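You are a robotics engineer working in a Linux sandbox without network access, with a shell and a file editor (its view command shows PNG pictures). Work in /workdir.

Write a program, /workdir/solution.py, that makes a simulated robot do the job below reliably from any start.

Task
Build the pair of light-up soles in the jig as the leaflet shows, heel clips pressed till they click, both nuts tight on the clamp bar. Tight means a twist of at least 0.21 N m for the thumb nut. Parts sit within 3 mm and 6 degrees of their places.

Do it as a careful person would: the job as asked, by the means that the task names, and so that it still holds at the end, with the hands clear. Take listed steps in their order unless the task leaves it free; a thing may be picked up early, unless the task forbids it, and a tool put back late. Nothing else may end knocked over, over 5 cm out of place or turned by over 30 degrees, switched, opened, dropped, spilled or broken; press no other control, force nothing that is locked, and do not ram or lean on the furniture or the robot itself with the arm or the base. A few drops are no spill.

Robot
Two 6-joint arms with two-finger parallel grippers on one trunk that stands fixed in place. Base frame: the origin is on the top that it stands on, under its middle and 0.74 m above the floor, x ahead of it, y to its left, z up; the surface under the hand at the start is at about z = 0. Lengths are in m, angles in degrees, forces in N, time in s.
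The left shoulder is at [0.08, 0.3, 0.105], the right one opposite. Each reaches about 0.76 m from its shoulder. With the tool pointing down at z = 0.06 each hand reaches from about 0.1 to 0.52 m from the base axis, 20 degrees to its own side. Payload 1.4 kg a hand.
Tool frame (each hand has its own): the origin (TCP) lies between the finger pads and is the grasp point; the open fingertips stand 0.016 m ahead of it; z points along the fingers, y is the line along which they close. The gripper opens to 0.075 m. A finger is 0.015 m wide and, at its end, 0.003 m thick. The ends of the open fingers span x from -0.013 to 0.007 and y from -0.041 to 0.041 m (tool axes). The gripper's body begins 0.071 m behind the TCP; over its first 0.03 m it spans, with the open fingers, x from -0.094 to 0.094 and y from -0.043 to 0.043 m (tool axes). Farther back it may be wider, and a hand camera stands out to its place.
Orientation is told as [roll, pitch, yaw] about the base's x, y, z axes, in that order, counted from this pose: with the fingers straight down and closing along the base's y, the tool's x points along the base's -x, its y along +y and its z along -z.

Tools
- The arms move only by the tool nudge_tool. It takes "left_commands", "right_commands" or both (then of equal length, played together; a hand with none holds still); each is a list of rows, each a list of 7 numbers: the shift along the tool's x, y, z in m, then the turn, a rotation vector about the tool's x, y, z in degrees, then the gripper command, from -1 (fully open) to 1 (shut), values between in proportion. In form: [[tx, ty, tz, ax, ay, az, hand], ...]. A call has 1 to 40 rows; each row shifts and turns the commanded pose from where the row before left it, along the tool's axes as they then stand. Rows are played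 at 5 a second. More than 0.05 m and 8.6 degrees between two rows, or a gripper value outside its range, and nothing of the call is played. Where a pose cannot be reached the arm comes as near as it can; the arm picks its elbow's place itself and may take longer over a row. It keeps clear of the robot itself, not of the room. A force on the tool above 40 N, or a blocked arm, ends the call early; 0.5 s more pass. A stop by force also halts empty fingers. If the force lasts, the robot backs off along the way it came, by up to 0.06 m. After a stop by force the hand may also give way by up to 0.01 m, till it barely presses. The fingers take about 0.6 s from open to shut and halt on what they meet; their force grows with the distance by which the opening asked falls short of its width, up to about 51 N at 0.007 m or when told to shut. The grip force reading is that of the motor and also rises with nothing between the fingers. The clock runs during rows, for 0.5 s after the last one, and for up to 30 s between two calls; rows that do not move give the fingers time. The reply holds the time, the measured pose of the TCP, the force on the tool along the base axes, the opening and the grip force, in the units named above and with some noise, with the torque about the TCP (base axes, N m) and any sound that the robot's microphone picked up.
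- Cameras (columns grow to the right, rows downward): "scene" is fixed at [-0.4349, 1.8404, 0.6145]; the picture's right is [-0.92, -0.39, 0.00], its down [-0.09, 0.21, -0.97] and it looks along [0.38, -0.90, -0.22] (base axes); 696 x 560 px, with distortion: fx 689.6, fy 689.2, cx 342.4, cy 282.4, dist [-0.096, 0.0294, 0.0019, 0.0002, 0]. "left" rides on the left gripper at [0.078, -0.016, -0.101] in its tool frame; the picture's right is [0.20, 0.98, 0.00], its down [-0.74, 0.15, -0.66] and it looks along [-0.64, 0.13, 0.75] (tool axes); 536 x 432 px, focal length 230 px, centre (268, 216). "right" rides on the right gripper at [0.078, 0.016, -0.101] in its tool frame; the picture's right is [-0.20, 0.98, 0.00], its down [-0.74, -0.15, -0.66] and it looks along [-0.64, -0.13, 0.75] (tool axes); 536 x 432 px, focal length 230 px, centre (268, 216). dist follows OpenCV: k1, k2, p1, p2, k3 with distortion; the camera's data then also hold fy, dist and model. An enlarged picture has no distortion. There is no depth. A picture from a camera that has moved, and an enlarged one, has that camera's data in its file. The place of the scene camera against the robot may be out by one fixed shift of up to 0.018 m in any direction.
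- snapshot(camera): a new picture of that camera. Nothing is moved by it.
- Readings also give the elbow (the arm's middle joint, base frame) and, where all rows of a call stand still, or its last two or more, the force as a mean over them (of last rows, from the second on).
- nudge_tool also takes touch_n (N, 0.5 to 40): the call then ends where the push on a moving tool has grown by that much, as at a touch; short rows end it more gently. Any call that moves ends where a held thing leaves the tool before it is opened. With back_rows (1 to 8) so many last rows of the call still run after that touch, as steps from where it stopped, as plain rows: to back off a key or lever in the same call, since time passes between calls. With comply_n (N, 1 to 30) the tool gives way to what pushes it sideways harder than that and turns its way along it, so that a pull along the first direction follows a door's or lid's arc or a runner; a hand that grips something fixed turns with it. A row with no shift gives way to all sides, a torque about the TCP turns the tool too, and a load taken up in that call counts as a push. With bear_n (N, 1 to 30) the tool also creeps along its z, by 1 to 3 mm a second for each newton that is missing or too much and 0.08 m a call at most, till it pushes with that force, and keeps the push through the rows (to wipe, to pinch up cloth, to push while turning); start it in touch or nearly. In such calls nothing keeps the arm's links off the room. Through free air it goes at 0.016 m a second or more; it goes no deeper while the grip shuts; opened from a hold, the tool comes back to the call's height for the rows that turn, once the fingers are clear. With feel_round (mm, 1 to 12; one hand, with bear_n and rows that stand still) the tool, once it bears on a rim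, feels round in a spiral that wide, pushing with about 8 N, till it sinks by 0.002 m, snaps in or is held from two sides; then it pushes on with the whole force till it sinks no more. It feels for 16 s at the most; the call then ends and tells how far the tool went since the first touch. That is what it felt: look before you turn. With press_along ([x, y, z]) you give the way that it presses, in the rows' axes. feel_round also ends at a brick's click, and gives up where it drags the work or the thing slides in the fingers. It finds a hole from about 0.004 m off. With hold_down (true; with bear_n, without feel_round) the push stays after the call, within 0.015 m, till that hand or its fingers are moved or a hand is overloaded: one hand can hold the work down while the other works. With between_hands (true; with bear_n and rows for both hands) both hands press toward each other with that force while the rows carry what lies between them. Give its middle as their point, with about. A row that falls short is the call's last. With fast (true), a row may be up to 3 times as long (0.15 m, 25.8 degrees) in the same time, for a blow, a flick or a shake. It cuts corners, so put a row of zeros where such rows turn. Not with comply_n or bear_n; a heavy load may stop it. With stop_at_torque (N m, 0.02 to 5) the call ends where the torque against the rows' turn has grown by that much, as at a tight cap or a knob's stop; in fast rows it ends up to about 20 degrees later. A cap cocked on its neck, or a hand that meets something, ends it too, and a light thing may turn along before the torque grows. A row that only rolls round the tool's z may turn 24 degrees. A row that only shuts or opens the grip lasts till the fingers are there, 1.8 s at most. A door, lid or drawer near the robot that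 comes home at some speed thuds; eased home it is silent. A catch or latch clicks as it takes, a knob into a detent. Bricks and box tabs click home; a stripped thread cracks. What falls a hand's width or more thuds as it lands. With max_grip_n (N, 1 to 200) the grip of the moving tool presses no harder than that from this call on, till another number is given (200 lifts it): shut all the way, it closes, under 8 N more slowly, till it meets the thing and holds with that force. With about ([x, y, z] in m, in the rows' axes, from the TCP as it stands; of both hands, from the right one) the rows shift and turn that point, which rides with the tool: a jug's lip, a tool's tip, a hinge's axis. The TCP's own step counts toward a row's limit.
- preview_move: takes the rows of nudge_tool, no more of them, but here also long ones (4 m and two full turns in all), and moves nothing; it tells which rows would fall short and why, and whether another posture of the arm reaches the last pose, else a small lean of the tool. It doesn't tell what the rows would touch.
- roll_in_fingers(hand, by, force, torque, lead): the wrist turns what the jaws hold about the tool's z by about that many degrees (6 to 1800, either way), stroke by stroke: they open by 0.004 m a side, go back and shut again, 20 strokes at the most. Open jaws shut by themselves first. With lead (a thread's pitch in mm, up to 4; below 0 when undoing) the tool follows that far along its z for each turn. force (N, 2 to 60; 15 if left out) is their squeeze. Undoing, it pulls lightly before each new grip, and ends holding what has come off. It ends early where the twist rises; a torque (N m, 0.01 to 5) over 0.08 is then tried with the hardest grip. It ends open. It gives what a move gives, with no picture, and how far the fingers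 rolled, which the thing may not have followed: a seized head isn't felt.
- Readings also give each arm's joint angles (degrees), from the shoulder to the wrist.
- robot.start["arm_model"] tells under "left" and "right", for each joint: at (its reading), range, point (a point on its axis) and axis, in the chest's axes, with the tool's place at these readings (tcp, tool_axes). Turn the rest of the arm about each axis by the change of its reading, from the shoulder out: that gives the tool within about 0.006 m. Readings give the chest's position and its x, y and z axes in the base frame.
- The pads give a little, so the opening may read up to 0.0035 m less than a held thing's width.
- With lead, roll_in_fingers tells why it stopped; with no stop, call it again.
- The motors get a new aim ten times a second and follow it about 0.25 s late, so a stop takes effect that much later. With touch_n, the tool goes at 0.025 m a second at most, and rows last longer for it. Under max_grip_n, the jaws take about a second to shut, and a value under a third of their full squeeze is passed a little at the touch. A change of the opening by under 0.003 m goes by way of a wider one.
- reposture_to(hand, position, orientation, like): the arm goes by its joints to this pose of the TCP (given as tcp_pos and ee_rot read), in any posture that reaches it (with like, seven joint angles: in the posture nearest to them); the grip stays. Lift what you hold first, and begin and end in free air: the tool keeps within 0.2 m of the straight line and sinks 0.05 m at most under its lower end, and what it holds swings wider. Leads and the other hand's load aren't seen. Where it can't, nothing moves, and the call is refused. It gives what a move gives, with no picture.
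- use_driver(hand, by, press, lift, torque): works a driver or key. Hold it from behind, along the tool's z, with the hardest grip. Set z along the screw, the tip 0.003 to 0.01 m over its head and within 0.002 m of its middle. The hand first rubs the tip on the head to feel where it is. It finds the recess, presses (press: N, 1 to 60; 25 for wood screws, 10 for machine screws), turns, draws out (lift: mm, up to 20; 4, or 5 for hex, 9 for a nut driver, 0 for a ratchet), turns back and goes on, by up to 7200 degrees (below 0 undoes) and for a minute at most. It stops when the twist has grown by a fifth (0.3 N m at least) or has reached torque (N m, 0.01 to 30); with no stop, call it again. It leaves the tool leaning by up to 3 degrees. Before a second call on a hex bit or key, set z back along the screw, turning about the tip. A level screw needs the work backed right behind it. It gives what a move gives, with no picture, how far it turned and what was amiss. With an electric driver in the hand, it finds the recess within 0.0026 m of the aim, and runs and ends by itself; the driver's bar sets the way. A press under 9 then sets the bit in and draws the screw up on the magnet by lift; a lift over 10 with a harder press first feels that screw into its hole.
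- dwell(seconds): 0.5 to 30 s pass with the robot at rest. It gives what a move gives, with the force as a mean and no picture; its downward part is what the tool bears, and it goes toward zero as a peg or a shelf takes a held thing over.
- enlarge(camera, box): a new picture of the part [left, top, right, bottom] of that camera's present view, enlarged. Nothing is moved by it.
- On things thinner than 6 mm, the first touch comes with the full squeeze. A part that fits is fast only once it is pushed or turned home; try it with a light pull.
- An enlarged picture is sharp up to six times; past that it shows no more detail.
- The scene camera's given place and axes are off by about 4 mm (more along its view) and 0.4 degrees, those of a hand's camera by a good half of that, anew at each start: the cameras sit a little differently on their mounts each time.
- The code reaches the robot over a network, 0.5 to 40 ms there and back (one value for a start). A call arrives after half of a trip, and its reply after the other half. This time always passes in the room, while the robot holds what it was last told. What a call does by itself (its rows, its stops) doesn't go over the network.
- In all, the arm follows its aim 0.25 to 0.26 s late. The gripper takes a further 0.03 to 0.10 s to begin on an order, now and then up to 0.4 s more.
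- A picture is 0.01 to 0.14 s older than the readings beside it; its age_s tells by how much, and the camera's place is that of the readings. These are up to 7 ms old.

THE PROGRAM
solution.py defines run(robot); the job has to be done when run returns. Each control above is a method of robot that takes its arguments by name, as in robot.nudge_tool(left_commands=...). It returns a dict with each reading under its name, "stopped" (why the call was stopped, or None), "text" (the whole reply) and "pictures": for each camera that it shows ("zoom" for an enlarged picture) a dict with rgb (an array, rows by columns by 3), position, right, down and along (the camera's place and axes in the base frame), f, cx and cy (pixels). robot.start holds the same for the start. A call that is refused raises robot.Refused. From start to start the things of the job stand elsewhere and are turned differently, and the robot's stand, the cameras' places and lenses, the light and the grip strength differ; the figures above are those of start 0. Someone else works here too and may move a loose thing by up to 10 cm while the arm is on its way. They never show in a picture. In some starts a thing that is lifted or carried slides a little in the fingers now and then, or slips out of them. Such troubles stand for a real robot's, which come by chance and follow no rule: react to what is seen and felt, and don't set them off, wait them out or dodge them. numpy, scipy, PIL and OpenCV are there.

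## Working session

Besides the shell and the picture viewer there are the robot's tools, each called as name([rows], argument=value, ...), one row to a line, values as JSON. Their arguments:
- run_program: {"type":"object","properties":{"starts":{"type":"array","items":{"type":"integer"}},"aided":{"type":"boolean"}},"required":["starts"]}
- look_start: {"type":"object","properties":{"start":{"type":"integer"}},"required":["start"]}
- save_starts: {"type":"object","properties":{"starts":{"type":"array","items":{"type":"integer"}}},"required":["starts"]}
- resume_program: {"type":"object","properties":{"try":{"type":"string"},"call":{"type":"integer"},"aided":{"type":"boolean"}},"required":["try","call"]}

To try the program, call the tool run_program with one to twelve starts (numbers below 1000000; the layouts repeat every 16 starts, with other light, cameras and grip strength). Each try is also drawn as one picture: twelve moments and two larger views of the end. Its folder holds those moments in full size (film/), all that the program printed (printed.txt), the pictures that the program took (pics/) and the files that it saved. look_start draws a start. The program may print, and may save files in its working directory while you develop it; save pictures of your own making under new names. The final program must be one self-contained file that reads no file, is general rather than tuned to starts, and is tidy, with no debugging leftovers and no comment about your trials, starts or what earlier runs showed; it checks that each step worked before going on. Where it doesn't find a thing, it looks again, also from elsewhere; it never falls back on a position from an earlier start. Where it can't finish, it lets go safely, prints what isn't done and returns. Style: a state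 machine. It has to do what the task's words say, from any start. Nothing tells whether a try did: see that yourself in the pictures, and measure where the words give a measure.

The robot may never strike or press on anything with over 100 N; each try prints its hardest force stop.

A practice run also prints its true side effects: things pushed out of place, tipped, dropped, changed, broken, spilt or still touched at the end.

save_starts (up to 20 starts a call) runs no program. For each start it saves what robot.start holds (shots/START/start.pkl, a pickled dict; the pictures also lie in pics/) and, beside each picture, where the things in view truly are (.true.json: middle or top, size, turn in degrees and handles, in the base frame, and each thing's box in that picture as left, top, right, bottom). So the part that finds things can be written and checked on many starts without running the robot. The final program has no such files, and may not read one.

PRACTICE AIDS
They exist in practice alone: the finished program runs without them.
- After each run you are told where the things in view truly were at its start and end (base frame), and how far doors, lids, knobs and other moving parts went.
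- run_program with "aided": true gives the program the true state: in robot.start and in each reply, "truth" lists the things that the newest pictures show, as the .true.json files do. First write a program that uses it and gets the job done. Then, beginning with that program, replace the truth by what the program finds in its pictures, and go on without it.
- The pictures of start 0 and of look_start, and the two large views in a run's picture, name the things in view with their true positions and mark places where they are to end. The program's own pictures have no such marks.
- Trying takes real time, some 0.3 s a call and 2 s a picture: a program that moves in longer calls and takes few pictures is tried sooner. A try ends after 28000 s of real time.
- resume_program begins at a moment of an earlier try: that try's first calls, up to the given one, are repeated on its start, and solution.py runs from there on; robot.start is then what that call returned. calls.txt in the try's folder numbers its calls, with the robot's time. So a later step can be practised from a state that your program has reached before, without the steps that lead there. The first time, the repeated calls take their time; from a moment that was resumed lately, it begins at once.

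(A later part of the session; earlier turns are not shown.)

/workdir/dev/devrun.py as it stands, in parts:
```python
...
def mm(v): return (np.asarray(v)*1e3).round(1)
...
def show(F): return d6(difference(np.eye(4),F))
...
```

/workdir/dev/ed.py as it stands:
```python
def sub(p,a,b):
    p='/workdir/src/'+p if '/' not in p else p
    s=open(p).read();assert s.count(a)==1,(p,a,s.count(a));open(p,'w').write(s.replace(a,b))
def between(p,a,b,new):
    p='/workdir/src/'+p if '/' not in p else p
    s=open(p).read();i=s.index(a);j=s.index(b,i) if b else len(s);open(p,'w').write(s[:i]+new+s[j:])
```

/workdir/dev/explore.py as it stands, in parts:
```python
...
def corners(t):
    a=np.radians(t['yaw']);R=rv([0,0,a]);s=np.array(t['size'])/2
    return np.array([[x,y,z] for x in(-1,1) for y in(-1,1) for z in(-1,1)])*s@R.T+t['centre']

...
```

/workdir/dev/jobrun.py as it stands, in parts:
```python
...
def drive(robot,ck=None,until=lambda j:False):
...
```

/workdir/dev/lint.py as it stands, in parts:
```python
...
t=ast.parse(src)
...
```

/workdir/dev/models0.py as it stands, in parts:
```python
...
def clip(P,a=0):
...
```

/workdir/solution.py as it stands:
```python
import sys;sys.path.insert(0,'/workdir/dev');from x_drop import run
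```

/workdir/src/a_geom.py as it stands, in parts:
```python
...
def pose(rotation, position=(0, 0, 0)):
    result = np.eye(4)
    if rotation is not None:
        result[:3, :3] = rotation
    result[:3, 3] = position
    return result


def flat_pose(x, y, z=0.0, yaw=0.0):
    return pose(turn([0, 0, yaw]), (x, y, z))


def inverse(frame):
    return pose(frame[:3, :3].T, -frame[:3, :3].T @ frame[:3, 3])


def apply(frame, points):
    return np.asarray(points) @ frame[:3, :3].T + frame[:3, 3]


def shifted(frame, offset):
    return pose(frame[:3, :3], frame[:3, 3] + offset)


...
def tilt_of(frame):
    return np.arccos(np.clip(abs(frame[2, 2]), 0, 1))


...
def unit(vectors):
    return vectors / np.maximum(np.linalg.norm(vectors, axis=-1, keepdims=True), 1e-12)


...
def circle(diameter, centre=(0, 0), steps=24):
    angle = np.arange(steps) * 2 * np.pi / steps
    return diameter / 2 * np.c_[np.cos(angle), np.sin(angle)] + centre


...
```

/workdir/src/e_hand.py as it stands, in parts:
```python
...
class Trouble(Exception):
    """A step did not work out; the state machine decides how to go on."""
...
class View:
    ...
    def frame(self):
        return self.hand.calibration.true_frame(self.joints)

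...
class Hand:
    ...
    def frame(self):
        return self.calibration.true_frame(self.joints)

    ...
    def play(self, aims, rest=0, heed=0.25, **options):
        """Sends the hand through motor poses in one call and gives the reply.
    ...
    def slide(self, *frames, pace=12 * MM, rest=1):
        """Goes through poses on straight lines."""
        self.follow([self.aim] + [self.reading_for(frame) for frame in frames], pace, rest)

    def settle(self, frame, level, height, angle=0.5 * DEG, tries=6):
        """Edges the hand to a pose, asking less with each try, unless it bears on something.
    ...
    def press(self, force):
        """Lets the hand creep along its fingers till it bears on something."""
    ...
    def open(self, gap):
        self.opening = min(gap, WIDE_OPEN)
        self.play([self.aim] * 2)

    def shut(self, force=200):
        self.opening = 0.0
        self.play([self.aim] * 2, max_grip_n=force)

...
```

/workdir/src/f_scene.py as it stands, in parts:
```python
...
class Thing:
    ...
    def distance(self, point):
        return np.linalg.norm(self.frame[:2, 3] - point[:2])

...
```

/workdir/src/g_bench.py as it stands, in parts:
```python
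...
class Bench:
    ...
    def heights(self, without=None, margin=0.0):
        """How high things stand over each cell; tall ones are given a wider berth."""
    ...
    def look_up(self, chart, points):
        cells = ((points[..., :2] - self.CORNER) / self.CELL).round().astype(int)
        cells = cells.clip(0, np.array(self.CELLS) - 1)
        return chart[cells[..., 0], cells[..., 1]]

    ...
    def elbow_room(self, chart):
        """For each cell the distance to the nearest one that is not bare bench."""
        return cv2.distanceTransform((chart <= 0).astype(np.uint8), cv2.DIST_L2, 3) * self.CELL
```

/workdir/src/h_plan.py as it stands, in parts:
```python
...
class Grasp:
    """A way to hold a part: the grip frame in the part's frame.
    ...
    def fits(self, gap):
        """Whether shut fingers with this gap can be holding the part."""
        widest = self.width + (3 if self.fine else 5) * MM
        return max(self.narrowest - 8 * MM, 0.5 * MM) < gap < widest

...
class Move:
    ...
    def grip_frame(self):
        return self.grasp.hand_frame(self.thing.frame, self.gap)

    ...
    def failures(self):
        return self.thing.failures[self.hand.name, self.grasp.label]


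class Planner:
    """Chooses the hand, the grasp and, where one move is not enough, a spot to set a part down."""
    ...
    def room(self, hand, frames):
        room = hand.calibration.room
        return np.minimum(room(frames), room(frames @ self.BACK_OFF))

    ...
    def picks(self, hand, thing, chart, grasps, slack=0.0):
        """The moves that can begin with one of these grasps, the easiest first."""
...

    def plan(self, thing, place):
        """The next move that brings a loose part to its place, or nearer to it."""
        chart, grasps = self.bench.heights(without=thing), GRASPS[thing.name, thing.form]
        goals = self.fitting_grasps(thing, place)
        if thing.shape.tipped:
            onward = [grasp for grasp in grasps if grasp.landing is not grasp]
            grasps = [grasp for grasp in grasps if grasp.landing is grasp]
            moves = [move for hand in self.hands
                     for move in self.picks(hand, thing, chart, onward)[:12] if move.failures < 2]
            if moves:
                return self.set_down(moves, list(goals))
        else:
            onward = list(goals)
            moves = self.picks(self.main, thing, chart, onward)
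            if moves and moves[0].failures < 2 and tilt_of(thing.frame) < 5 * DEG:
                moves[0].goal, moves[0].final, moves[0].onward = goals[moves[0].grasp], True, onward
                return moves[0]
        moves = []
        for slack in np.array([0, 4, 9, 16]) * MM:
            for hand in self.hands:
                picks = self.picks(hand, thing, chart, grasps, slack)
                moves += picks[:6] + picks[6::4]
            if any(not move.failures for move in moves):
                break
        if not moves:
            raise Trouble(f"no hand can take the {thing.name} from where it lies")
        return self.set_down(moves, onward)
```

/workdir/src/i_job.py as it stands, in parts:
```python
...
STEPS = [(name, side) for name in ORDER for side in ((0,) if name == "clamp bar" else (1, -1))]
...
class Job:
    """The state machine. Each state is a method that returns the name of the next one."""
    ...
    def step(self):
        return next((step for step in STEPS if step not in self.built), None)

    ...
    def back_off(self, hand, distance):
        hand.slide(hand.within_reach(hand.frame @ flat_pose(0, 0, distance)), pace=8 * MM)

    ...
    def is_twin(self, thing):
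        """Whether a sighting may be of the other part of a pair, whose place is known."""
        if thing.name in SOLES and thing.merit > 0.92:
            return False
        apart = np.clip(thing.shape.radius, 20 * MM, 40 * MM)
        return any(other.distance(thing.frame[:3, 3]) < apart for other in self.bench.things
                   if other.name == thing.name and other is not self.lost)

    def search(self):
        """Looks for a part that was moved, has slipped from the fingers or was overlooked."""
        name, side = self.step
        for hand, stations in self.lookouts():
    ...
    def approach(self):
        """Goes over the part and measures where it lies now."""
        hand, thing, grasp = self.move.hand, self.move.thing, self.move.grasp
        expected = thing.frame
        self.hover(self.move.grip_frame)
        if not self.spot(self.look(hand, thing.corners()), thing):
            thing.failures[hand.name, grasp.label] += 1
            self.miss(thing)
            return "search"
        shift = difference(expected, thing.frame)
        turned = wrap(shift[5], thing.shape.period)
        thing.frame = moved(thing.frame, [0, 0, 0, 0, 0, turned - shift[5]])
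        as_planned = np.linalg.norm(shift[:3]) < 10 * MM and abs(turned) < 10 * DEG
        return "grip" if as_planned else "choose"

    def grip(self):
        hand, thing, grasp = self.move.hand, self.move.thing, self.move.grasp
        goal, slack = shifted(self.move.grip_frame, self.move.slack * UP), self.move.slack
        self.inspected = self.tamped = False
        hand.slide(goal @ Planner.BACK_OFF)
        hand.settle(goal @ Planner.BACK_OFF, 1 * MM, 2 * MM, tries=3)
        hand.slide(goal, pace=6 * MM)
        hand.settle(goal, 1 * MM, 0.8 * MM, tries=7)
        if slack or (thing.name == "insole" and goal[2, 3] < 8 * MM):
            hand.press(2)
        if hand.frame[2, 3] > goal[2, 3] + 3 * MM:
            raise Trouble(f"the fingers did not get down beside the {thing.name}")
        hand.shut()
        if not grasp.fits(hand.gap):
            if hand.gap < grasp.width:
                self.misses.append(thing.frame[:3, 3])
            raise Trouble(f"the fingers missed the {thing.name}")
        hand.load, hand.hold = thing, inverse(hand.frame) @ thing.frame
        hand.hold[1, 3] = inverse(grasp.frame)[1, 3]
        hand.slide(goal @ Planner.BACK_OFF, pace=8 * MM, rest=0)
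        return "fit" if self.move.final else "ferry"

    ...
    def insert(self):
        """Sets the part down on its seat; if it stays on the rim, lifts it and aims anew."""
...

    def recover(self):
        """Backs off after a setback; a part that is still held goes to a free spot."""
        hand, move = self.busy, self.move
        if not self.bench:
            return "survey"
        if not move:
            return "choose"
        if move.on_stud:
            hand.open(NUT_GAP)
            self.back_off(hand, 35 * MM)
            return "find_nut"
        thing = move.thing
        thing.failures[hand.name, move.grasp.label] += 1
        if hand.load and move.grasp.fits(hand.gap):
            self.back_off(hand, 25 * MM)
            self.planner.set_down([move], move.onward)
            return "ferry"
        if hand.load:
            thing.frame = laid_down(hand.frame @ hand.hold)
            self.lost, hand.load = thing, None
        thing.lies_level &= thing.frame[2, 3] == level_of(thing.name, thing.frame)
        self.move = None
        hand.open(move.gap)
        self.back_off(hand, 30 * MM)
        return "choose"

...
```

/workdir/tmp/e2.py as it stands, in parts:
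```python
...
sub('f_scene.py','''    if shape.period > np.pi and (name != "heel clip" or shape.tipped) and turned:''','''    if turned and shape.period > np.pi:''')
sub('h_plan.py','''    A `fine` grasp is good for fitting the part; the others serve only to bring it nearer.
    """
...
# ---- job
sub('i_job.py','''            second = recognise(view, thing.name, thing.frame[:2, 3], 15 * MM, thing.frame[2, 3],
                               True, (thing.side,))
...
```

```bash
cd /workdir; grep -c INJ runs/048_*/log.txt; n=$(grep -n "== choose ('clamp bar'" runs/048_start144/log.txt | head -1 | cut -d: -f1); tail -n +$n runs/048_start144/log.txt | cut -c1-200 | head -70
```

```text
runs/048_start131/log.txt:8
runs/048_start132/log.txt:12
runs/048_start143/log.txt:8
runs/048_start144/log.txt:10
== choose ('clamp bar', 0) [878] t=1269 
== approach ('clamp bar', 0) [878] t=1269 0 right final thing [ 489.88 -161.55    0.      0.      0.     92.54] grasp [-56.   0.   3.   0.   0.   0.] gap 45.9
   [881] spot n=1 sup 1.00 seen 0 step [ 0.36 -0.22  0.83  0.12 -0.68 -0.05] 
== grip ('clamp bar', 0) [881] t=1274 
   [882] settled [-0.89  0.27 -0.73  0.02  0.12 -0.09]
   [884] r {'heed': 0} at [ 491.79 -217.45    2.68    0.     -0.15   92.66] F [0.7 0.2 0.9] T 0.01 gap 46.3 
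   [884] settled [-0.67 -0.1  -0.32  0.1  -0.09  0.22]
   [885] r {'max_grip_n': 200} at [ 491.67 -217.45    2.75    0.08   -0.07   92.65] F [0.9 0.8 1.7] T -0.03 gap 27.7 
== fit ('clamp bar', 0) [886] t=1281 
   INJ ('clamp bar', 0) row 4 at [ 416.1  -148.39   81.49    0.09    0.52   91.2 ] gap 0.0
!! fit: injected drop ('clamp bar', 0)
== recover ('clamp bar', 0) [888] t=1284 
== choose ('clamp bar', 0) [890] t=1288 
== search ('clamp bar', 0) [890] t=1288 
== choose ('clamp bar', 0) [892] t=1292 
== approach ('clamp bar', 0) [892] t=1292 0 right [380.  20. 150.] thing [ 469.42 -159.87    0.      0.      0.     91.43] grasp [ 56.   0.   3.   0.   0. 180.] gap 45.9
   [895] spot n=1 sup 1.00 seen 0 step [-1.44  0.54  0.88  0.08  0.44 -0.2 ] 
== grip ('clamp bar', 0) [895] t=1298 
   [897] r {'heed': 0} at [ 467.56 -105.67   29.79    0.15   -0.08  -89.02] F [-0.3  0.3  0.6] T 0.0 gap 45.7 
   [897] settled [-0.1  -0.43 -0.21  0.05 -0.15 -0.23]
   [899] r {'heed': 0} at [ 467.16 -105.08   11.71   -0.15    0.07  -88.84] F [0.  0.9 1. ] T 0.01 gap 45.7 
   [899] settled [-0.5   0.16 -0.29 -0.05  0.14 -0.04]
   [900] r {'bear_n': 2} at [ 467.16 -104.97   11.71   -0.15    0.07  -88.84] F [ 1.  -0.5  2.5] T 0.0 gap 45.7 
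   [901] r {'max_grip_n': 200} at [ 465.11 -105.04   11.52   -0.14    0.37  -88.73] F [-1.1  0.4  1.3] T -0.03 gap 0.2 
!! grip: the fingers missed the clamp bar
== recover ('clamp bar', 0) [901] t=1306 
== choose ('clamp bar', 0) [903] t=1310 
== approach ('clamp bar', 0) [903] t=1310 0 right [364.  36. -15.] thing [ 468.84 -161.23    0.      0.      0.     91.2 ] grasp [-56.   0.   3.   0.   0.   0.] gap 45.9
   [906] spot n=1 sup 1.00 seen 0 step [ 0.42 -0.38  0.89  0.11 -0.6   0.21] 
== grip ('clamp bar', 0) [906] t=1318 
   [908] r {'heed': 0} at [ 470.13 -216.26   29.87   -0.01   -0.03   91.44] F [-0.3 -0.2 -0.2] T -0.03 gap 45.7 
   [908] settled [-0.38  0.72 -0.13  0.01 -0.02  0.09]
   [910] r {'heed': 0} at [ 470.53 -217.38   11.5    -0.02   -0.03   91.44] F [0.2 0.5 1. ] T 0.02 gap 45.7 
   [910] settled [ 0.01 -0.4  -0.5   0.   -0.03  0.09]
   [911] r {'bear_n': 2} at [ 470.42 -217.17   11.4    -0.02   -0.03   91.44] F [ 1.  -0.5  3.3] T -0.03 gap 45.7 
   [912] r {'max_grip_n': 200} at [ 471.36 -217.06   11.64   -0.03   -0.18   91.45] F [1.  0.1 2.9] T 0.0 gap 0.1 
!! grip: the fingers missed the clamp bar
== recover ('clamp bar', 0) [912] t=1327 
== choose ('clamp bar', 0) [914] t=1330 
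== search ('clamp bar', 0) [914] t=1330 
== choose ('clamp bar', 0) [920] t=1339 
== approach ('clamp bar', 0) [920] t=1339 0 right [396.  36. 150.] thing [ 448.96 -150.41   15.72    3.54    3.17   90.82] grasp [0. 0. 3. 0. 0. 0.] gap 45.9
   [923] spot n=17 sup 1.00 seen 0 step [ -8.54  -2.13 -15.37   0.53  -0.03  -0.03] 
== choose ('clamp bar', 0) [923] t=1344 
== search ('clamp bar', 0) [923] t=1344 
== choose ('clamp bar', 0) [1050] t=1508 
== approach ('clamp bar', 0) [1050] t=1508 0 right [396.  36. 150.] thing [ 449.87 -160.54   15.35    2.89    3.92   90.05] grasp [0. 0. 3. 0. 0. 0.] gap 45.9
   [1054] spot n=11 sup 0.94 seen 0 step [ 0.45 -2.43 -6.17  1.41  0.04  0.61] 
== choose ('clamp bar', 0) [1054] t=1519 
== approach ('clamp bar', 0) [1054] t=1519 0 right final thing [ 460.29 -172.09    9.17    1.08    1.13   90.61] grasp [ 56.   0.   3.   0.   0. 180.] gap 45.9
   [1057] spot n=11 sup 0.97 seen 0 step [ 2.32 -3.06 -8.42 -1.    0.2   0.32] 
== choose ('clamp bar', 0) [1057] t=1527 
== search ('clamp bar', 0) [1057] t=1527 
== choose ('clamp bar', 0) [1067] t=1544 
== approach ('clamp bar', 0) [1067] t=1544 0 right final thing [ 455.24 -166.45   14.88    2.6     2.36   90.67] grasp [-56.   0.   3.   0.   0.   0.] gap 35.9
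   [1070] spot n=10 sup 0.90 seen 0 step [ 1.35 -5.61 -4.92  1.11 -0.5  -0.22] 
== grip ('clamp bar', 0) [1070] t=1548 
   [1072] r {'heed': 0} at [ 461.55 -222.     29.15    1.3     1.     90.4 ] F [-1.4 -0.3  0.2] T 0.0 gap 36.2 
   [1072] settled [-0.1  -0.89 -0.16 -0.03  0.04 -0.06]
   [1073] settled [ 0.47 -0.22  0.2  -0.12  0.14  0.03]
   [1074] r {'max_grip_n': 200} at [ 465.18 -220.88   11.95    0.58    0.49   90.61] F [0.2 0.4 0.5] T 0.0 gap 0.1 
!! grip: the fingers missed the clamp bar
== recover ('clamp bar', 0) [1074] t=1554 
== choose ('clamp bar', 0) [1076] t=1558 
== search ('clamp bar', 0) [1076] t=1558 
!! search: the clamp bar is nowhere to be seen
== recover ('clamp bar', 0) [1203] t=1720 
== choose ('clamp bar', 0) [1203] t=1720 
== search ('clamp bar', 0) [1203] t=1720 
== choose ('clamp bar', 0) [1206] t=1731 
```

```bash
cd /workdir; n=$(grep -n "INJ ('insole', -1" runs/048_start132/log.txt | head -1 | cut -d: -f1); tail -n +$n runs/048_start132/log.txt | cut -c1-230 | head -60
```

```text
   INJ ('insole', -1) row 16 at [ 284.62 -202.59   70.92    0.13    0.1     1.01] gap 0.1
!! fit: injected drop ('insole', -1)
== recover ('insole', -1) [936] t=1490 
== choose ('insole', -1) [938] t=1494 
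== inspect ('insole', -1) [938] t=1494 
   [941] gauge jig z1.5 sup 0.78 seen 72 step [ 0.31  0.97 -0.24 -0.27 -0.12  0.17]
   [941] gauge insole z2 sup 0.57 seen 18 step [-2.3   0.63  3.35 -2.22  0.92  0.4 ]
   [941] gauge insole z2 sup 0.53 seen 16 step [-2.31  0.65  0.54 -5.45  0.67  0.31]
   [941] gauge insole z2 sup 0.52 seen 11 step [-1.99  0.16  1.69 -3.28 -0.56  0.03]
   [941] gauge insole z2 sup 0.52 seen 16 step [-1.81  0.37  0.42 -3.24 -0.92  0.86]
   [941] gauge insole z2 sup 0.58 seen 19 step [-2.68  0.79  2.46 -1.44  0.31  0.06]
   [941] gauge insole z2 sup 0.54 seen 17 step [-1.88  0.41  0.66 -6.4   0.66  0.86]
   ONPLACE None
== choose ('insole', -1) [941] t=1495 
== search ('insole', -1) [941] t=1495 
== choose ('insole', -1) [1009] t=1592 
== approach ('insole', -1) [1009] t=1592 -1 right [284.  68.  15.] thing [283.72 -92.94  28.21 -16.78  -7.97  -2.13] grasp [  5.    -0.71   2.82   0.   -16.     0.  ] gap 75.0
   [1012] spot n=23 sup 0.70 seen 0 step [ 1.49 -0.18  5.5  -7.75 -1.06  0.37] 
== search ('insole', -1) [1012] t=1630 
== choose ('insole', -1) [1080] t=1734 
== approach ('insole', -1) [1080] t=1734 -1 left [284.  68.   0.] thing [284.1  -93.1   26.01 -15.44 -10.44  -2.6 ] grasp [  5.    -0.71   2.82   0.   -16.     0.  ] gap 75.0
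   [1084] spot n=23 sup 0.62 seen 0 step [-1.32  0.05 10.03 -6.4  -0.14 -1.02] 
== search ('insole', -1) [1084] t=1775 
!! search: the insole is nowhere to be seen
== recover ('insole', -1) [1212] t=1992 
== choose ('insole', -1) [1214] t=2009 
== search ('insole', -1) [1214] t=2009 
== choose ('insole', -1) [1283] t=2117 
== approach ('insole', -1) [1283] t=2117 -1 right [284.  68.   0.] thing [285.16 -92.77  30.68 -14.66  -4.18  -1.83] grasp [-18.    -1.06   0.     0.   -12.     0.  ] gap 68.3
   [1286] spot n=23 sup 0.69 seen 0 step [ 1.32 -0.09  3.31 -8.12 -1.05  0.23] 
== search ('insole', -1) [1286] t=2155 
== choose ('insole', -1) [1354] t=2258 
== approach ('insole', -1) [1354] t=2258 -1 left [284.  68.  15.] thing [284.15 -92.77  28.67 -15.53  -6.92  -2.34] grasp [-18.    -1.06   0.     0.   -16.     0.  ] gap 68.3
   [1358] spot n=23 sup 0.59 seen 0 step [-4.21  0.25  7.82 -6.27  0.35  1.01] 
== search ('insole', -1) [1358] t=2299 
!! search: the insole is nowhere to be seen
== recover ('insole', -1) [1486] t=2513 
== choose ('insole', -1) [1488] t=2530 
== search ('insole', -1) [1488] t=2530 
!! search: the insole is nowhere to be seen
== give_up ('insole', -1) [1616] t=2741 
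!! Not done: right insole, clamp bar, left thumb nut, right thumb nut
== finish ('insole', -1) [1616] t=2741 
END None ('insole', -1) t=2758 cpu=504
```

```bash
cd /workdir; grep -n -B22 -A22 "grip: the right arm did not" runs/048_start132/log.txt | cut -c1-250; cat dev/v_tr.py; cd dev; python3 v_tr.py 048_start132 3 1 940 941 943 945 947 949
```

```text
251-   [376] settled [ 0.78 -0.09  0.63 -0.35 -0.1   0.16]
252-   [378] r {'heed': 0} at [ 496.64 -429.17    4.09    0.02    0.13   67.62] F [ 1.1 -0.2 -0.2] T 0.0 gap 45.5 
253-   [379] r {'heed': 0} at [ 495.05 -428.29    4.92    0.29   -0.07   67.52] F [-0.2 -0.2  0.2] T 0.02 gap 45.5 
254-   [379] settled [-0.51 -0.01 -0.58  0.26  0.1  -0.23]
255-   [380] r {'max_grip_n': 200} at [ 495.27 -428.1     4.93    0.2    -0.13   67.62] F [ 0.5 -0.1  0.7] T -0.03 gap 26.5 
256-== fit ('light module', -1) [381] t=580 
257-   INJ ('light module', -1) row 13 at [ 272.26 -217.31   78.59    0.02    0.04    9.58] gap 0.3
258-!! fit: injected drop ('light module', -1)
259-== recover ('light module', -1) [383] t=585 
260-== choose ('light module', -1) [385] t=588 
261-== search ('light module', -1) [385] t=588 
262-== choose ('light module', -1) [391] t=596 
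263-== approach ('light module', -1) [391] t=596 on its head right [268.  52. 150.] thing [ 339.49 -256.15   17.38   -0.03    0.47   39.94] grasp [   0.      0.      3.46   13.08    3.5  -149.5 ] gap 55.6
264-   [394] spot n=11 sup 1.00 seen 0 step [ 0.19  0.29 -4.13 -0.21  0.01  1.62] 
265-== grip ('light module', -1) [394] t=602 
266-   [396] r {'heed': 0} at [ 343.47 -257.8    34.88    9.57    6.84 -108.03] F [ 0.5 -0.2  0.6] T -0.02 gap 55.4 
267-   [396] settled [ 0.03 -0.05  0.49  0.12 -0.03  0.03]
268-   [398] r {'heed': 0} at [ 343.98 -254.38   18.7     9.36    6.56 -107.97] F [-0.5 -1.7  5.1] T 0.06 gap 55.9 
269-   [399] r {'heed': 0} at [ 344.03 -254.76   18.47    9.27    6.89 -108.23] F [-0.4 -1.2  4.3] T 0.02 gap 55.9 
270-   [400] r {'heed': 0} at [ 344.12 -254.71   17.65    9.84    6.9  -108.22] F [-0.4  0.   5.6] T -0.01 gap 55.9 
271-   [400] settled [-0.32  0.09  0.99  0.3  -0.17 -0.18]
272-   [401] r {'max_grip_n': 200} at [ 336.49 -254.57   15.81    7.7    10.11 -114.86] F [-8.2  2.3  5.6] T -2.01 gap 38.0 
273:!! grip: the right arm did not get to its goal
274-== recover ('light module', -1) [402] t=620 
275-!! recover: the right arm did not get to its goal
276-== recover ('light module', -1) [403] t=622 
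277-!! recover: the right arm did not get to its goal
278-== recover ('light module', -1) [404] t=624 
279-!! recover: the right arm did not get to its goal
280-== recover ('light module', -1) [405] t=625 
281-   [406] r {} at [ 334.19 -258.04   15.2     2.36   11.1  -120.51] F [-1.2  2.3 -2.1] T -0.26 gap 35.1 stopped in row 2 (right hand): the force on the tool passed its limit at 41 N (the readings are from after the stop); the commanded pose is now
282-!! recover: the right arm was stopped: stopped in row 2 (right hand): the force on the tool passed its limit at 41 N (the readings are from after the stop); the commanded pose is now the measured one
283-== recover ('light module', -1) [406] t=627 
284-!! recover: the right arm did not get to its goal
285-== recover ('light module', -1) [407] t=629 
286-== ferry ('light module', -1) [408] t=632 
287-   [411] r {'bear_n': 3} at [263.06  49.74   4.4    0.22   9.2    0.74] F [0.5 0.6 2.8] T 0.03 gap 28.0 
288-== choose ('light module', -1) [414] t=645 
289-== approach ('light module', -1) [414] t=645 on its head right [284.  52. -30.] thing [259.96  49.71   0.     0.     0.   157.31] grasp [-2.12  0.    5.41  0.   32.    0.  ] gap 45.8
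290-   [417] spot n=11 sup 1.00 seen 0 step [ 0.35  0.42  0.56 -0.01  0.06  4.63] 
291-== grip ('light module', -1) [417] t=653 
292-   [419] r {'heed': 0} at [243.07  53.3   23.39 -45.57   5.93 158.64] F [0.2 0.1 1.4] T 0.07 gap 46.4 
293-   [420] r {'heed': 0} at [243.31  52.81  21.52 -45.59   5.79 158.67] F [ 0.1  1.  -0.3] T 0.0 gap 46.4 
294-   [420] settled [ 0.03  0.36  0.84  0.23 -0.1   0.03]
295-   [422] r {'heed': 0} at [252.53  48.62   4.86 -45.49   6.44 158.9 ] F [-0.3  0.1  0.3] T 0.01 gap 46.4 
"""v_tr.py RUN cols scale n n n: pictures of a run's trace"""
import sys;sys.path.insert(0,'/workdir/dev')
from devrun import *
from devrun import _unpack
tr=trace(sys.argv[1]);ims=[];labs=[]
for n in map(int,sys.argv[4:]):
    for k,p in _unpack(tr[n][2])['pictures'].items(): ims.append(p['rgb']);labs.append(f'{n} {k}')
mont(ims,'/workdir/tmp/a.png',int(sys.argv[2]),float(sys.argv[3]),labs)
```

View /workdir/tmp/a.png

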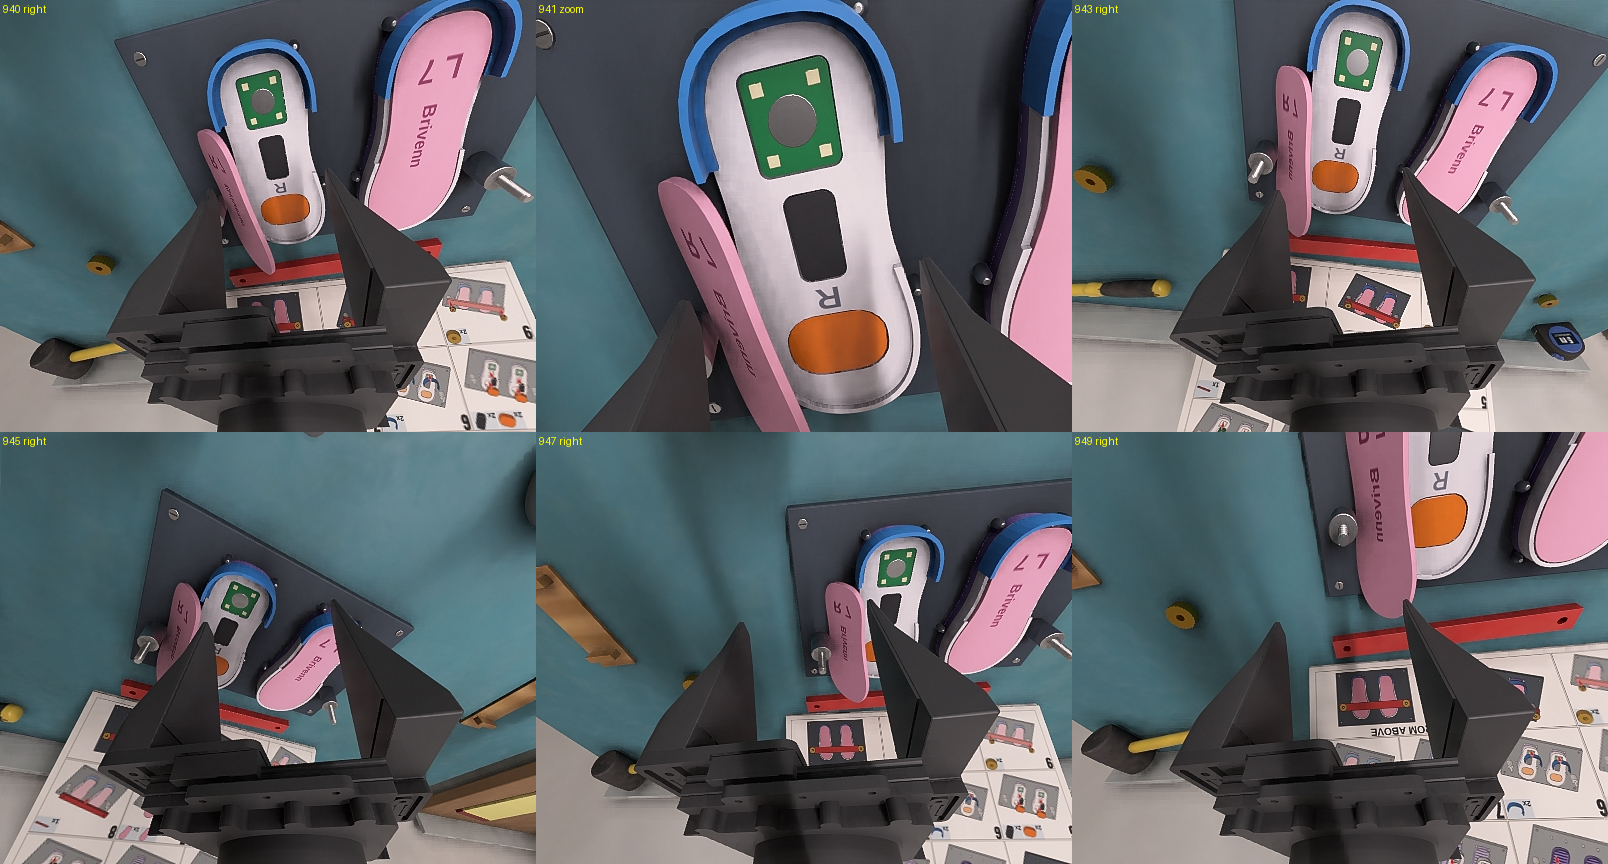

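```bash
cd /workdir; cp -r src bak/src13; cat > tmp/e1.py <<'EOF'
import sys;sys.path.insert(0,'/workdir/dev')
from ed import sub
sub('h_plan.py','''    def plan(self, thing, place):''','''    def draw_out(self, thing, chart):
        """The move that draws a hemmed-in part over the bench to where it has room; or None."""
        if (thing.frame[2, 3] > 3 * MM or tilt_of(thing.frame) > 4 * DEG
                or thing.shape.height > 16.5 * MM or thing.failures["drag"] > 1):
            return None
        space = self.bench.elbow_room(chart)
        edges = apply(thing.frame, thing.shape.edges[:, :3] * MM)

        def room_gained(shift):
            return min(self.bench.look_up(space, edges + shift / k).min() * k for k in (1, 2))

        shift = max(np.c_[circle(60), np.zeros(24)] * MM, key=room_gained)
        top = 3.2 if thing.name == "outsole" else thing.shape.height / MM
        touches = [Grasp((0, 0, top), yaw * DEG, 0, 0, False, 0) for yaw in range(0, 360, 30)]
        for hand in self.hands if room_gained(shift) > 10 * MM else ():
            for move in self.picks(hand, thing, chart, touches, 2 * MM):
                move.goal = shifted(thing.frame, shift)
                if self.room(hand, move.goal @ move.grasp.frame) > 1 * DEG:
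                    return move
        return None

    def plan(self, thing, place):''')
sub('h_plan.py','''            if any(not move.failures for move in moves):
                break
''','''            if any(not move.failures for move in moves):
                break
            drag = None if slack else self.draw_out(thing, chart)
            if drag:
                return drag
''')
sub('i_job.py','''        as_planned = np.linalg.norm(shift[:3]) < 10 * MM and abs(turned) < 10 * DEG
        return "grip" if as_planned else "choose"
''','''        if np.linalg.norm(shift[:3]) > 10 * MM or abs(turned) > 10 * DEG:
            return "choose"
        return "grip" if grasp.width else "drag"

    def drag(self):
        """Draws a part that the fingers cannot get around into the open, under their tips."""
        hand, thing = self.move.hand, self.move.thing
        above, shift = self.move.grip_frame @ Planner.BACK_OFF, self.move.goal - thing.frame
        thing.failures["drag"] += 1
        self.lost, hand.opening = thing, 4 * MM
        hand.slide(above)
        hand.settle(above, 1.5 * MM, 2 * MM, tries=2)
        hand.press(4)
        hand.play([shifted(hand.aim, share * shift[:3, 3]) for share in np.linspace(0.1, 1, 10)],
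                  rest=2, bear_n=4)
        self.back_off(hand, 25 * MM)
        return "search"
''')
sub('i_job.py','''        hand.shut()
        if not grasp.fits(hand.gap):
            if hand.gap < grasp.width:
''','''        hand.shut()
        if abs(hand.twist) > 0.8:
            raise Trouble(f"the fingers caught on something beside the {thing.name}")
        if not grasp.fits(hand.gap):
            if hand.gap < grasp.width and thing.shape.radius < 50 * MM:
''')
sub('i_job.py','''        if thing.name in SOLES and thing.merit > 0.92:
            return False
        apart = np.clip(thing.shape.radius, 20 * MM, 40 * MM)
        return any(other.distance(thing.frame[:3, 3]) < apart for other in self.bench.things
                   if other.name == thing.name and other is not self.lost)
''','''        apart = np.clip(thing.shape.radius, 20 * MM, 40 * MM)
        is_clear = thing.name in SOLES and thing.merit > 0.92
        return any(other.distance(thing.frame[:3, 3]) < apart
                   and not (is_clear and thing.frame[2, 3] > other.frame[2, 3] + 2 * MM)
                   for other in self.bench.things
                   if other.name == thing.name and other is not self.lost)
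''')
sub('i_job.py','''        if hand.load and move.grasp.fits(hand.gap):
            self.back_off(hand, 25 * MM)
''','''        if hand.load and move.grasp.fits(hand.gap) and self.lifts_clear(hand):
''')
sub('i_job.py','''    def recover(self):
''','''    def lifts_clear(self, hand):
        """Lifts a load a little. Tells whether it came along and was not caught on anything."""
        height = hand.frame[2, 3]
        try:
            self.back_off(hand, 25 * MM)
        except Trouble:
            return hand.frame[2, 3] > height + 8 * MM and self.move.grasp.fits(hand.gap)
        return True

    def recover(self):
''')
EOF
python3 tmp/e1.py; python3 dev/lint.py
python3 - <<'EOF'
import re,glob
v=[]
for f in glob.glob('/workdir/runs/0[34]*/log.txt'):
    st=''
    for l in open(f):
        if l.startswith('=='): st=l
        elif st.startswith('== grip') and 'max_grip_n' in l:
            m=re.search(r' T (\S+) gap (\S+)',l);v.append((abs(float(m[1])),f[14:26],st[:50].strip(),m[2]))
v.sort(reverse=True);print(len(v));[print(x) for x in v[:14]]
EOF
```

```text
unused def run
2093
(2.01, '048_start132', "== grip ('light module', -1) [394] t=602", '38.0')
(0.37, '036_start96/', "== grip ('gel pad', -1) [507] t=803", '42.8')
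(0.24, '036_start98/', "== grip ('heel clip', -1) [868] t=1468", '65.3')
(0.2, '036_start98/', "== grip ('heel clip', -1) [774] t=1296", '64.9')
(0.19, '036_start97/', "== grip ('thumb nut', -1) [1064] t=1869", '26.1')
(0.14, '043_start134', "== grip ('outsole', -1) [180] t=219", '2.0')
(0.14, '041_start119', "== grip ('insole', -1) [758] t=1094", '12.6')
(0.14, '036_start98/', "== grip ('thumb nut', 1) [1130] t=1922", '26.2')
(0.14, '036_start97/', "== grip ('light module', 1) [235] t=357", '30.8')
(0.13, '036_start99/', "== grip ('arch shank', 1) [557] t=1007", '17.0')
(0.13, '036_start97/', "== grip ('thumb nut', 1) [938] t=1626", '26.8')
(0.11, '036_start98/', "== grip ('heel clip', 1) [601] t=982", '65.5')
(0.1, '036_start98/', "== grip ('heel clip', 1) [695] t=1142", '65.8')
(0.08, '037_start102', "== grip ('light module', 1) [234] t=371", '30.8')
```

```bash
cd /workdir; cat > dev/x_drag.py <<'EOF'
"""drags parts against the jig plate, then lets the job free them"""
from jobrun import *
def run(robot):
    base.STEPS[:]=[('outsole',-1),('midsole',-1),('light module',-1),('gel pad',-1),('arch shank',-1),('clamp bar',0),('thumb nut',-1)]
    _plan=Planner.plan;done=set()
    def plan(p,thing,place):
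        if thing.name not in done:
            done.add(thing.name)
            chart=p.bench.heights(without=thing);m=p.draw_out(thing,chart)
            if m:
                rel=apply(inverse(p.bench.jig.frame),thing.corners())
                if thing.name=='clamp bar': m.goal=shifted(thing.frame,[-(rel[:,0].mean()-.014-.1045)-.002,0,0])
                if thing.name=='outsole': m.goal=shifted(thing.frame,[0,-np.sign(rel[0,1])*(np.abs(rel[:,1]).min()-.1445+.003),0])
                print('FORCED',thing.name,show(thing.frame),show(m.goal));return m
            print('no drag',thing.name)
        m=_plan(p,thing,place);print('  plan',thing.name,show(thing.frame),'drag' if not m.grasp.width else m.final,mm(m.slack));return m
    Planner.plan=plan
    drive(robot,until=lambda j:j.state=='fit' and j.step[0]=='thumb nut')
EOF
echo "import sys;sys.path.insert(0,'/workdir/dev');from x_drag import run" > solution.py
```

```text
(no output)
```

run_program(starts=[144,139])

```text
start 144: the program ran to its end; ended at 589 s after 393 calls; force stops 0; side effects: sole nut1 is still touched; picture: runs/049_start144/film.png
truly, at the start (base frame, m): lilac outsole middle [0.305, -0.354, 0.006], turned -86.0 degrees; white midsole middle [0.184, 0.166, 0.012], turned -92.0 degrees; light module middle [0.473, 0.02, 0.006], turned -175.0 degrees; arch shank middle [0.345, 0.146, 0.006], turned -118.0 degrees; gel pad middle [0.519, 0.146, 0.006], turned 153.0 degrees; pink insole middle [0.256, 0.271, 0.02], turned -98.0 degrees; lilac outsole middle [0.305, 0.054, 0.006], turned -93.0 degrees; white midsole middle [0.244, -0.461, 0.012], turned -93.0 degrees; light module middle [0.423, -0.654, 0.006], turned 19.0 degrees; arch shank middle [0.455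, -0.421, 0.006], turned -66.0 degrees; gel pad middle [0.478, -0.483, 0.006], turned 105.0 degrees; pink insole middle [0.289, -0.556, 0.02], turned -90.0 degrees; clamp bar middle [0.476, -0.164, 0.006], turned -88.0 degrees; heel clip middle [0.617, 0.19, 0.01], turned -173.0 degrees; thumb nut middle [0.395, 0.238, 0.008], turned -64.0 degrees; heel clip middle [0.376, -0.463, 0.01], turned 93.0 degrees
truly, at the end (base frame, m): lilac outsole middle [0.305, -0.354, 0.006], turned -86.0 degrees; white midsole middle [0.184, 0.166, 0.012], turned -92.0 degrees; light module middle [0.274, -0.204, 0.029], turned 90.0 degrees; arch shank middle [0.345, 0.146, 0.006], turned -118.0 degrees; gel pad middle [0.519, 0.146, 0.006], turned 153.0 degrees; pink insole middle [0.256, 0.271, 0.02], turned -98.0 degrees; lilac outsole middle [0.329, -0.205, 0.018], turned -90.0 degrees; white midsole middle [0.329, -0.204, 0.027], turned -90.0 degrees; light module middle [0.423, -0.654, 0.006], turned 19.0 degrees; arch shank middle [0.316, -0.204, 0.029], turned -91.0 degrees; gel pad middle [0.369, -0.204, 0.029], turned 90.0 degrees; pink insole middle [0.289, -0.556, 0.02], turned -90.0 degrees; clamp bar middle [0.364, -0.15, 0.046], turned -90.0 degrees; heel clip middle [0.617, 0.19, 0.01], turned -173.0 degrees; thumb nut middle [0.395, 0.238, 0.008], turned -64.0 degrees; thumb nut middle [0.47, -0.34, 0.02], turned -62.0 degrees
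FORCED outsole [317.93  54.62   0.     0.     0.    -2.76] [317.93  31.27   0.     0.     0.    -2.76]
  plan outsole [317.83  53.45   0.     0.     0.    -2.82] True 0.0
no drag midsole
  plan midsole [ 260.31 -459.72    0.      0.      0.     -2.24] True 0.0
FORCED light module [485.11  21.78   0.     0.     0.    95.4 ] [500.11  47.76   0.     0.     0.    95.4 ]
  plan light module [503.09  39.94   0.     0.     0.    95.07] False 0.0
  plan light module [348.17  50.13   0.     0.     0.    60.15] True 0.0
FORCED gel pad [ 493.32 -479.21    0.      0.      0.     14.65] [ 501.08 -508.19    0.      0.      0.     14.65]
  plan gel pad [ 500.26 -504.21    0.      0.      0.     14.78] False 0.0
  plan gel pad [347.74  52.87   0.     0.     0.    75.02] True 0.0
FORCED arch shank [ 470.18 -418.31    0.      0.      0.     23.94] [ 496.16 -433.31    0.      0.      0.     23.94]
  plan arch shank [ 486.95 -429.52    0.      0.      0.     23.  ] True 0.0
FORCED clamp bar [ 490.08 -162.39    0.      0.      0.     92.37] [ 460.14 -162.39    0.      0.      0.     92.37]
  plan clamp bar [ 490.27 -162.06    0.      0.      0.     92.23] True 0.0
FORCED thumb nut [ 488.42 -337.08    0.      0.      0.      0.59] [ 473.42 -363.06    0.      0.      0.      0.59]
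  plan thumb nut [ 489.71 -337.1     0.      0.      0.     -1.03] True 0.0

start 139: the program ran to its end; ended at 565 s after 357 calls; force stops 0; side effects: sole nut1 is still touched; picture: runs/049_start139/film.png
truly, at the start (base frame, m): lilac outsole middle [0.236, 0.099, 0.006], turned -93.0 degrees; white midsole middle [0.368, 0.628, 0.012], turned -93.0 degrees; light module middle [0.492, 0.783, 0.006], turned -66.0 degrees; arch shank middle [0.487, 0.434, 0.006], turned -112.0 degrees; gel pad middle [0.18, 0.666, 0.006], turned -110.0 degrees; pink insole middle [0.317, 0.72, 0.02], turned -90.0 degrees; lilac outsole middle [0.305, 0.504, 0.006], turned -93.0 degrees; white midsole middle [0.21, -0.029, 0.012], turned -92.0 degrees; light module middle [0.391, -0.038, 0.006], turned 151.0 degrees; arch shank middle [0.408, 0.028, 0.006], turned -69.0 degrees; gel pad middle [0.536, 0.026, 0.006], turned -103.0 degrees; pink insole middle [0.305, -0.154, 0.02], turned -109.0 degrees; clamp bar middle [0.48, 0.214, 0.006], turned -89.0 degrees; heel clip middle [0.549, 0.631, 0.01], turned -13.0 degrees; thumb nut middle [0.509, 0.497, 0.008], turned 93.0 degrees; heel clip middle [0.533, -0.22, 0.01], turned 63.0 degrees
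truly, at the end (base frame, m): lilac outsole middle [0.236, 0.099, 0.006], turned -93.0 degrees; white midsole middle [0.368, 0.628, 0.012], turned -93.0 degrees; light module middle [0.492, 0.783, 0.006], turned -66.0 degrees; arch shank middle [0.487, 0.434, 0.006], turned -112.0 degrees; gel pad middle [0.18, 0.666, 0.006], turned -110.0 degrees; pink insole middle [0.317, 0.72, 0.02], turned -90.0 degrees; lilac outsole middle [0.329, 0.246, 0.018], turned -90.0 degrees; white midsole middle [0.329, 0.247, 0.027], turned -90.0 degrees; light module middle [0.274, 0.247, 0.029], turned 90.0 degrees; arch shank middle [0.315, 0.247, 0.029], turned -90.0 degrees; gel pad middle [0.368, 0.247, 0.029], turned -90.0 degrees; pink insole middle [0.305, -0.154, 0.02], turned -109.0 degrees; clamp bar middle [0.366, 0.301, 0.046], turned 90.0 degrees; heel clip middle [0.549, 0.631, 0.01], turned -13.0 degrees; thumb nut middle [0.509, 0.497, 0.008], turned 93.0 degrees; heel clip middle [0.533, -0.22, 0.01], turned 63.0 degrees
FORCED outsole [294.58 501.13   0.     0.     0.    -3.  ] [294.58 477.56   0.     0.     0.    -3.  ]
  plan outsole [294.04 500.9    0.     0.     0.    -2.93] True 0.0
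no drag midsole
  plan midsole [200.08 -30.56   0.     0.     0.    -1.96] True 0.0
FORCED light module [381.2  -38.94   0.     0.     0.    61.12] [388.96 -67.92   0.     0.     0.    61.12]
  plan light module [390.96 -63.37   0.     0.     0.    61.35] True 0.0
no drag gel pad
  plan gel pad [525.43  25.29   0.     0.     0.   167.09] False 0.0
  plan gel pad [489.62 -51.54   0.     0.     0.   168.98] False 0.0
  plan gel pad [364.72  86.1    0.     0.     0.   -89.54] True 0.0
FORCED arch shank [398.47  26.49   0.     0.     0.    21.02] [377.26   5.28   0.     0.     0.    21.02]
  plan arch shank [381.44   7.04   0.     0.     0.    21.6 ] True 0.0
FORCED clamp bar [469.41 211.57   0.     0.     0.    91.09] [436.04 211.57   0.     0.     0.    91.09]
  plan clamp bar [468.63 210.72   0.     0.     0.    91.12] True 0.0
no drag thumb nut
  plan thumb nut [536.23 -64.45   0.     0.     0.    -0.4 ] False 0.0
  plan thumb nut [348.88  51.97   0.     0.     0.   -15.1 ] True 0.0
```

```bash
cd /workdir; cat > tmp/e1.py <<'EOF'
import sys;sys.path.insert(0,'/workdir/dev')
from ed import sub,between
between('h_plan.py','    def draw_out(self','    def plan(self','''    def push_out(self, bar, chart):
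        """The move that pushes an end of the clamp bar away from what it lies along; or None."""
        if bar.frame[2, 3] > 3 * MM or bar.failures["push"] > 1:
            return None
        space, moves = self.bench.elbow_room(chart), []
        for end, aside, hand in itertools.product((1, -1), (1, -1), self.hands):
            goal = bar.frame @ flat_pose(-end * 30 * MM, aside * 15 * MM, 0, end * aside * 6 * DEG)
            spare = self.bench.look_up(space, apply(goal, bar.shape.edges[:, :3] * MM))
            touches = [Grasp((end * 152, 0, 3.0), yaw * DEG, 0, 0, False, 0)
                       for yaw in (90, -90, 90 - end * 90)]
            for move in self.picks(hand, bar, chart, touches):
                move.goal = goal
                move.cost -= spare.clip(0, 10 * MM).mean() / MM * 3
                if self.room(hand, goal @ move.grasp.frame) > 1 * DEG:
                    moves.append(move)
        return min(moves, key=lambda move: move.cost, default=None)

''')
sub('h_plan.py','''            drag = None if slack else self.draw_out(thing, chart)
            if drag:
                return drag
''','''            push = thing.name == "clamp bar" and not slack and self.push_out(thing, chart)
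            if push:
                return push
''')
between('i_job.py','        return "grip" if grasp.width else "drag"','    def grip(self','''        return "grip" if grasp.width else "push"

    def push(self):
        """Pushes a part that the fingers cannot get around into the open, with their shut tips."""
        hand, thing, start = self.move.hand, self.move.thing, self.move.grip_frame
        thing.failures["push"] += 1
        self.lost, hand.opening = thing, 4 * MM
        hand.slide(start @ Planner.BACK_OFF)
        hand.settle(start @ Planner.BACK_OFF, 1.5 * MM, 2 * MM, tries=2)
        hand.slide(start, pace=6 * MM)
        inward = unit(thing.frame[:3, 3] - start[:3, 3]) * 10 * MM
        end = self.move.goal @ self.move.grasp.frame
        hand.slide(shifted(start, inward), shifted(end, inward), pace=4 * MM)
        self.back_off(hand, 30 * MM)
        return "search"

''')
EOF
python3 tmp/e1.py; python3 dev/lint.py; cat > dev/x_drag.py <<'EOF'
"""pushes the bar against the jig plate, then lets the job free it"""
from jobrun import *
def run(robot):
    base.STEPS[:]=[('clamp bar',0)]
    _plan=Planner.plan;n=[0];_grip=Job.grip
    def plan(p,thing,place):
        m=_plan(p,thing,place);print('  plan',show(inverse(p.bench.jig.frame)@thing.frame),'push' if not m.grasp.width else m.final,mm(m.slack));return m
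    def grip(j):
        if n[0]>=2: return _grip(j)
        n[0]+=1;h=j.move.hand;t=j.move.thing;jig=j.bench.jig.frame
        x,y,_=apply(inverse(jig),t.frame[:3,3]);R=j.move.grip_frame[:3,:3]
        at=lambda x,z:pose(R,apply(jig,(x,y,z)))
        h.opening=.004;h.slide(at(x+.026,.03));h.settle(at(x+.026,.03),.0015,.002);h.slide(at(x+.026,.004),pace=.006)
        h.slide(at(.1045+.028+.004,.004),pace=.004,rest=3);h.slide(at(.145,.004),at(.145,.04));j.lost=t;print('SHOVED');return 'search'
    Planner.plan=plan;Job.grip=grip
    drive(robot)
EOF
```

```text
unused def run
```

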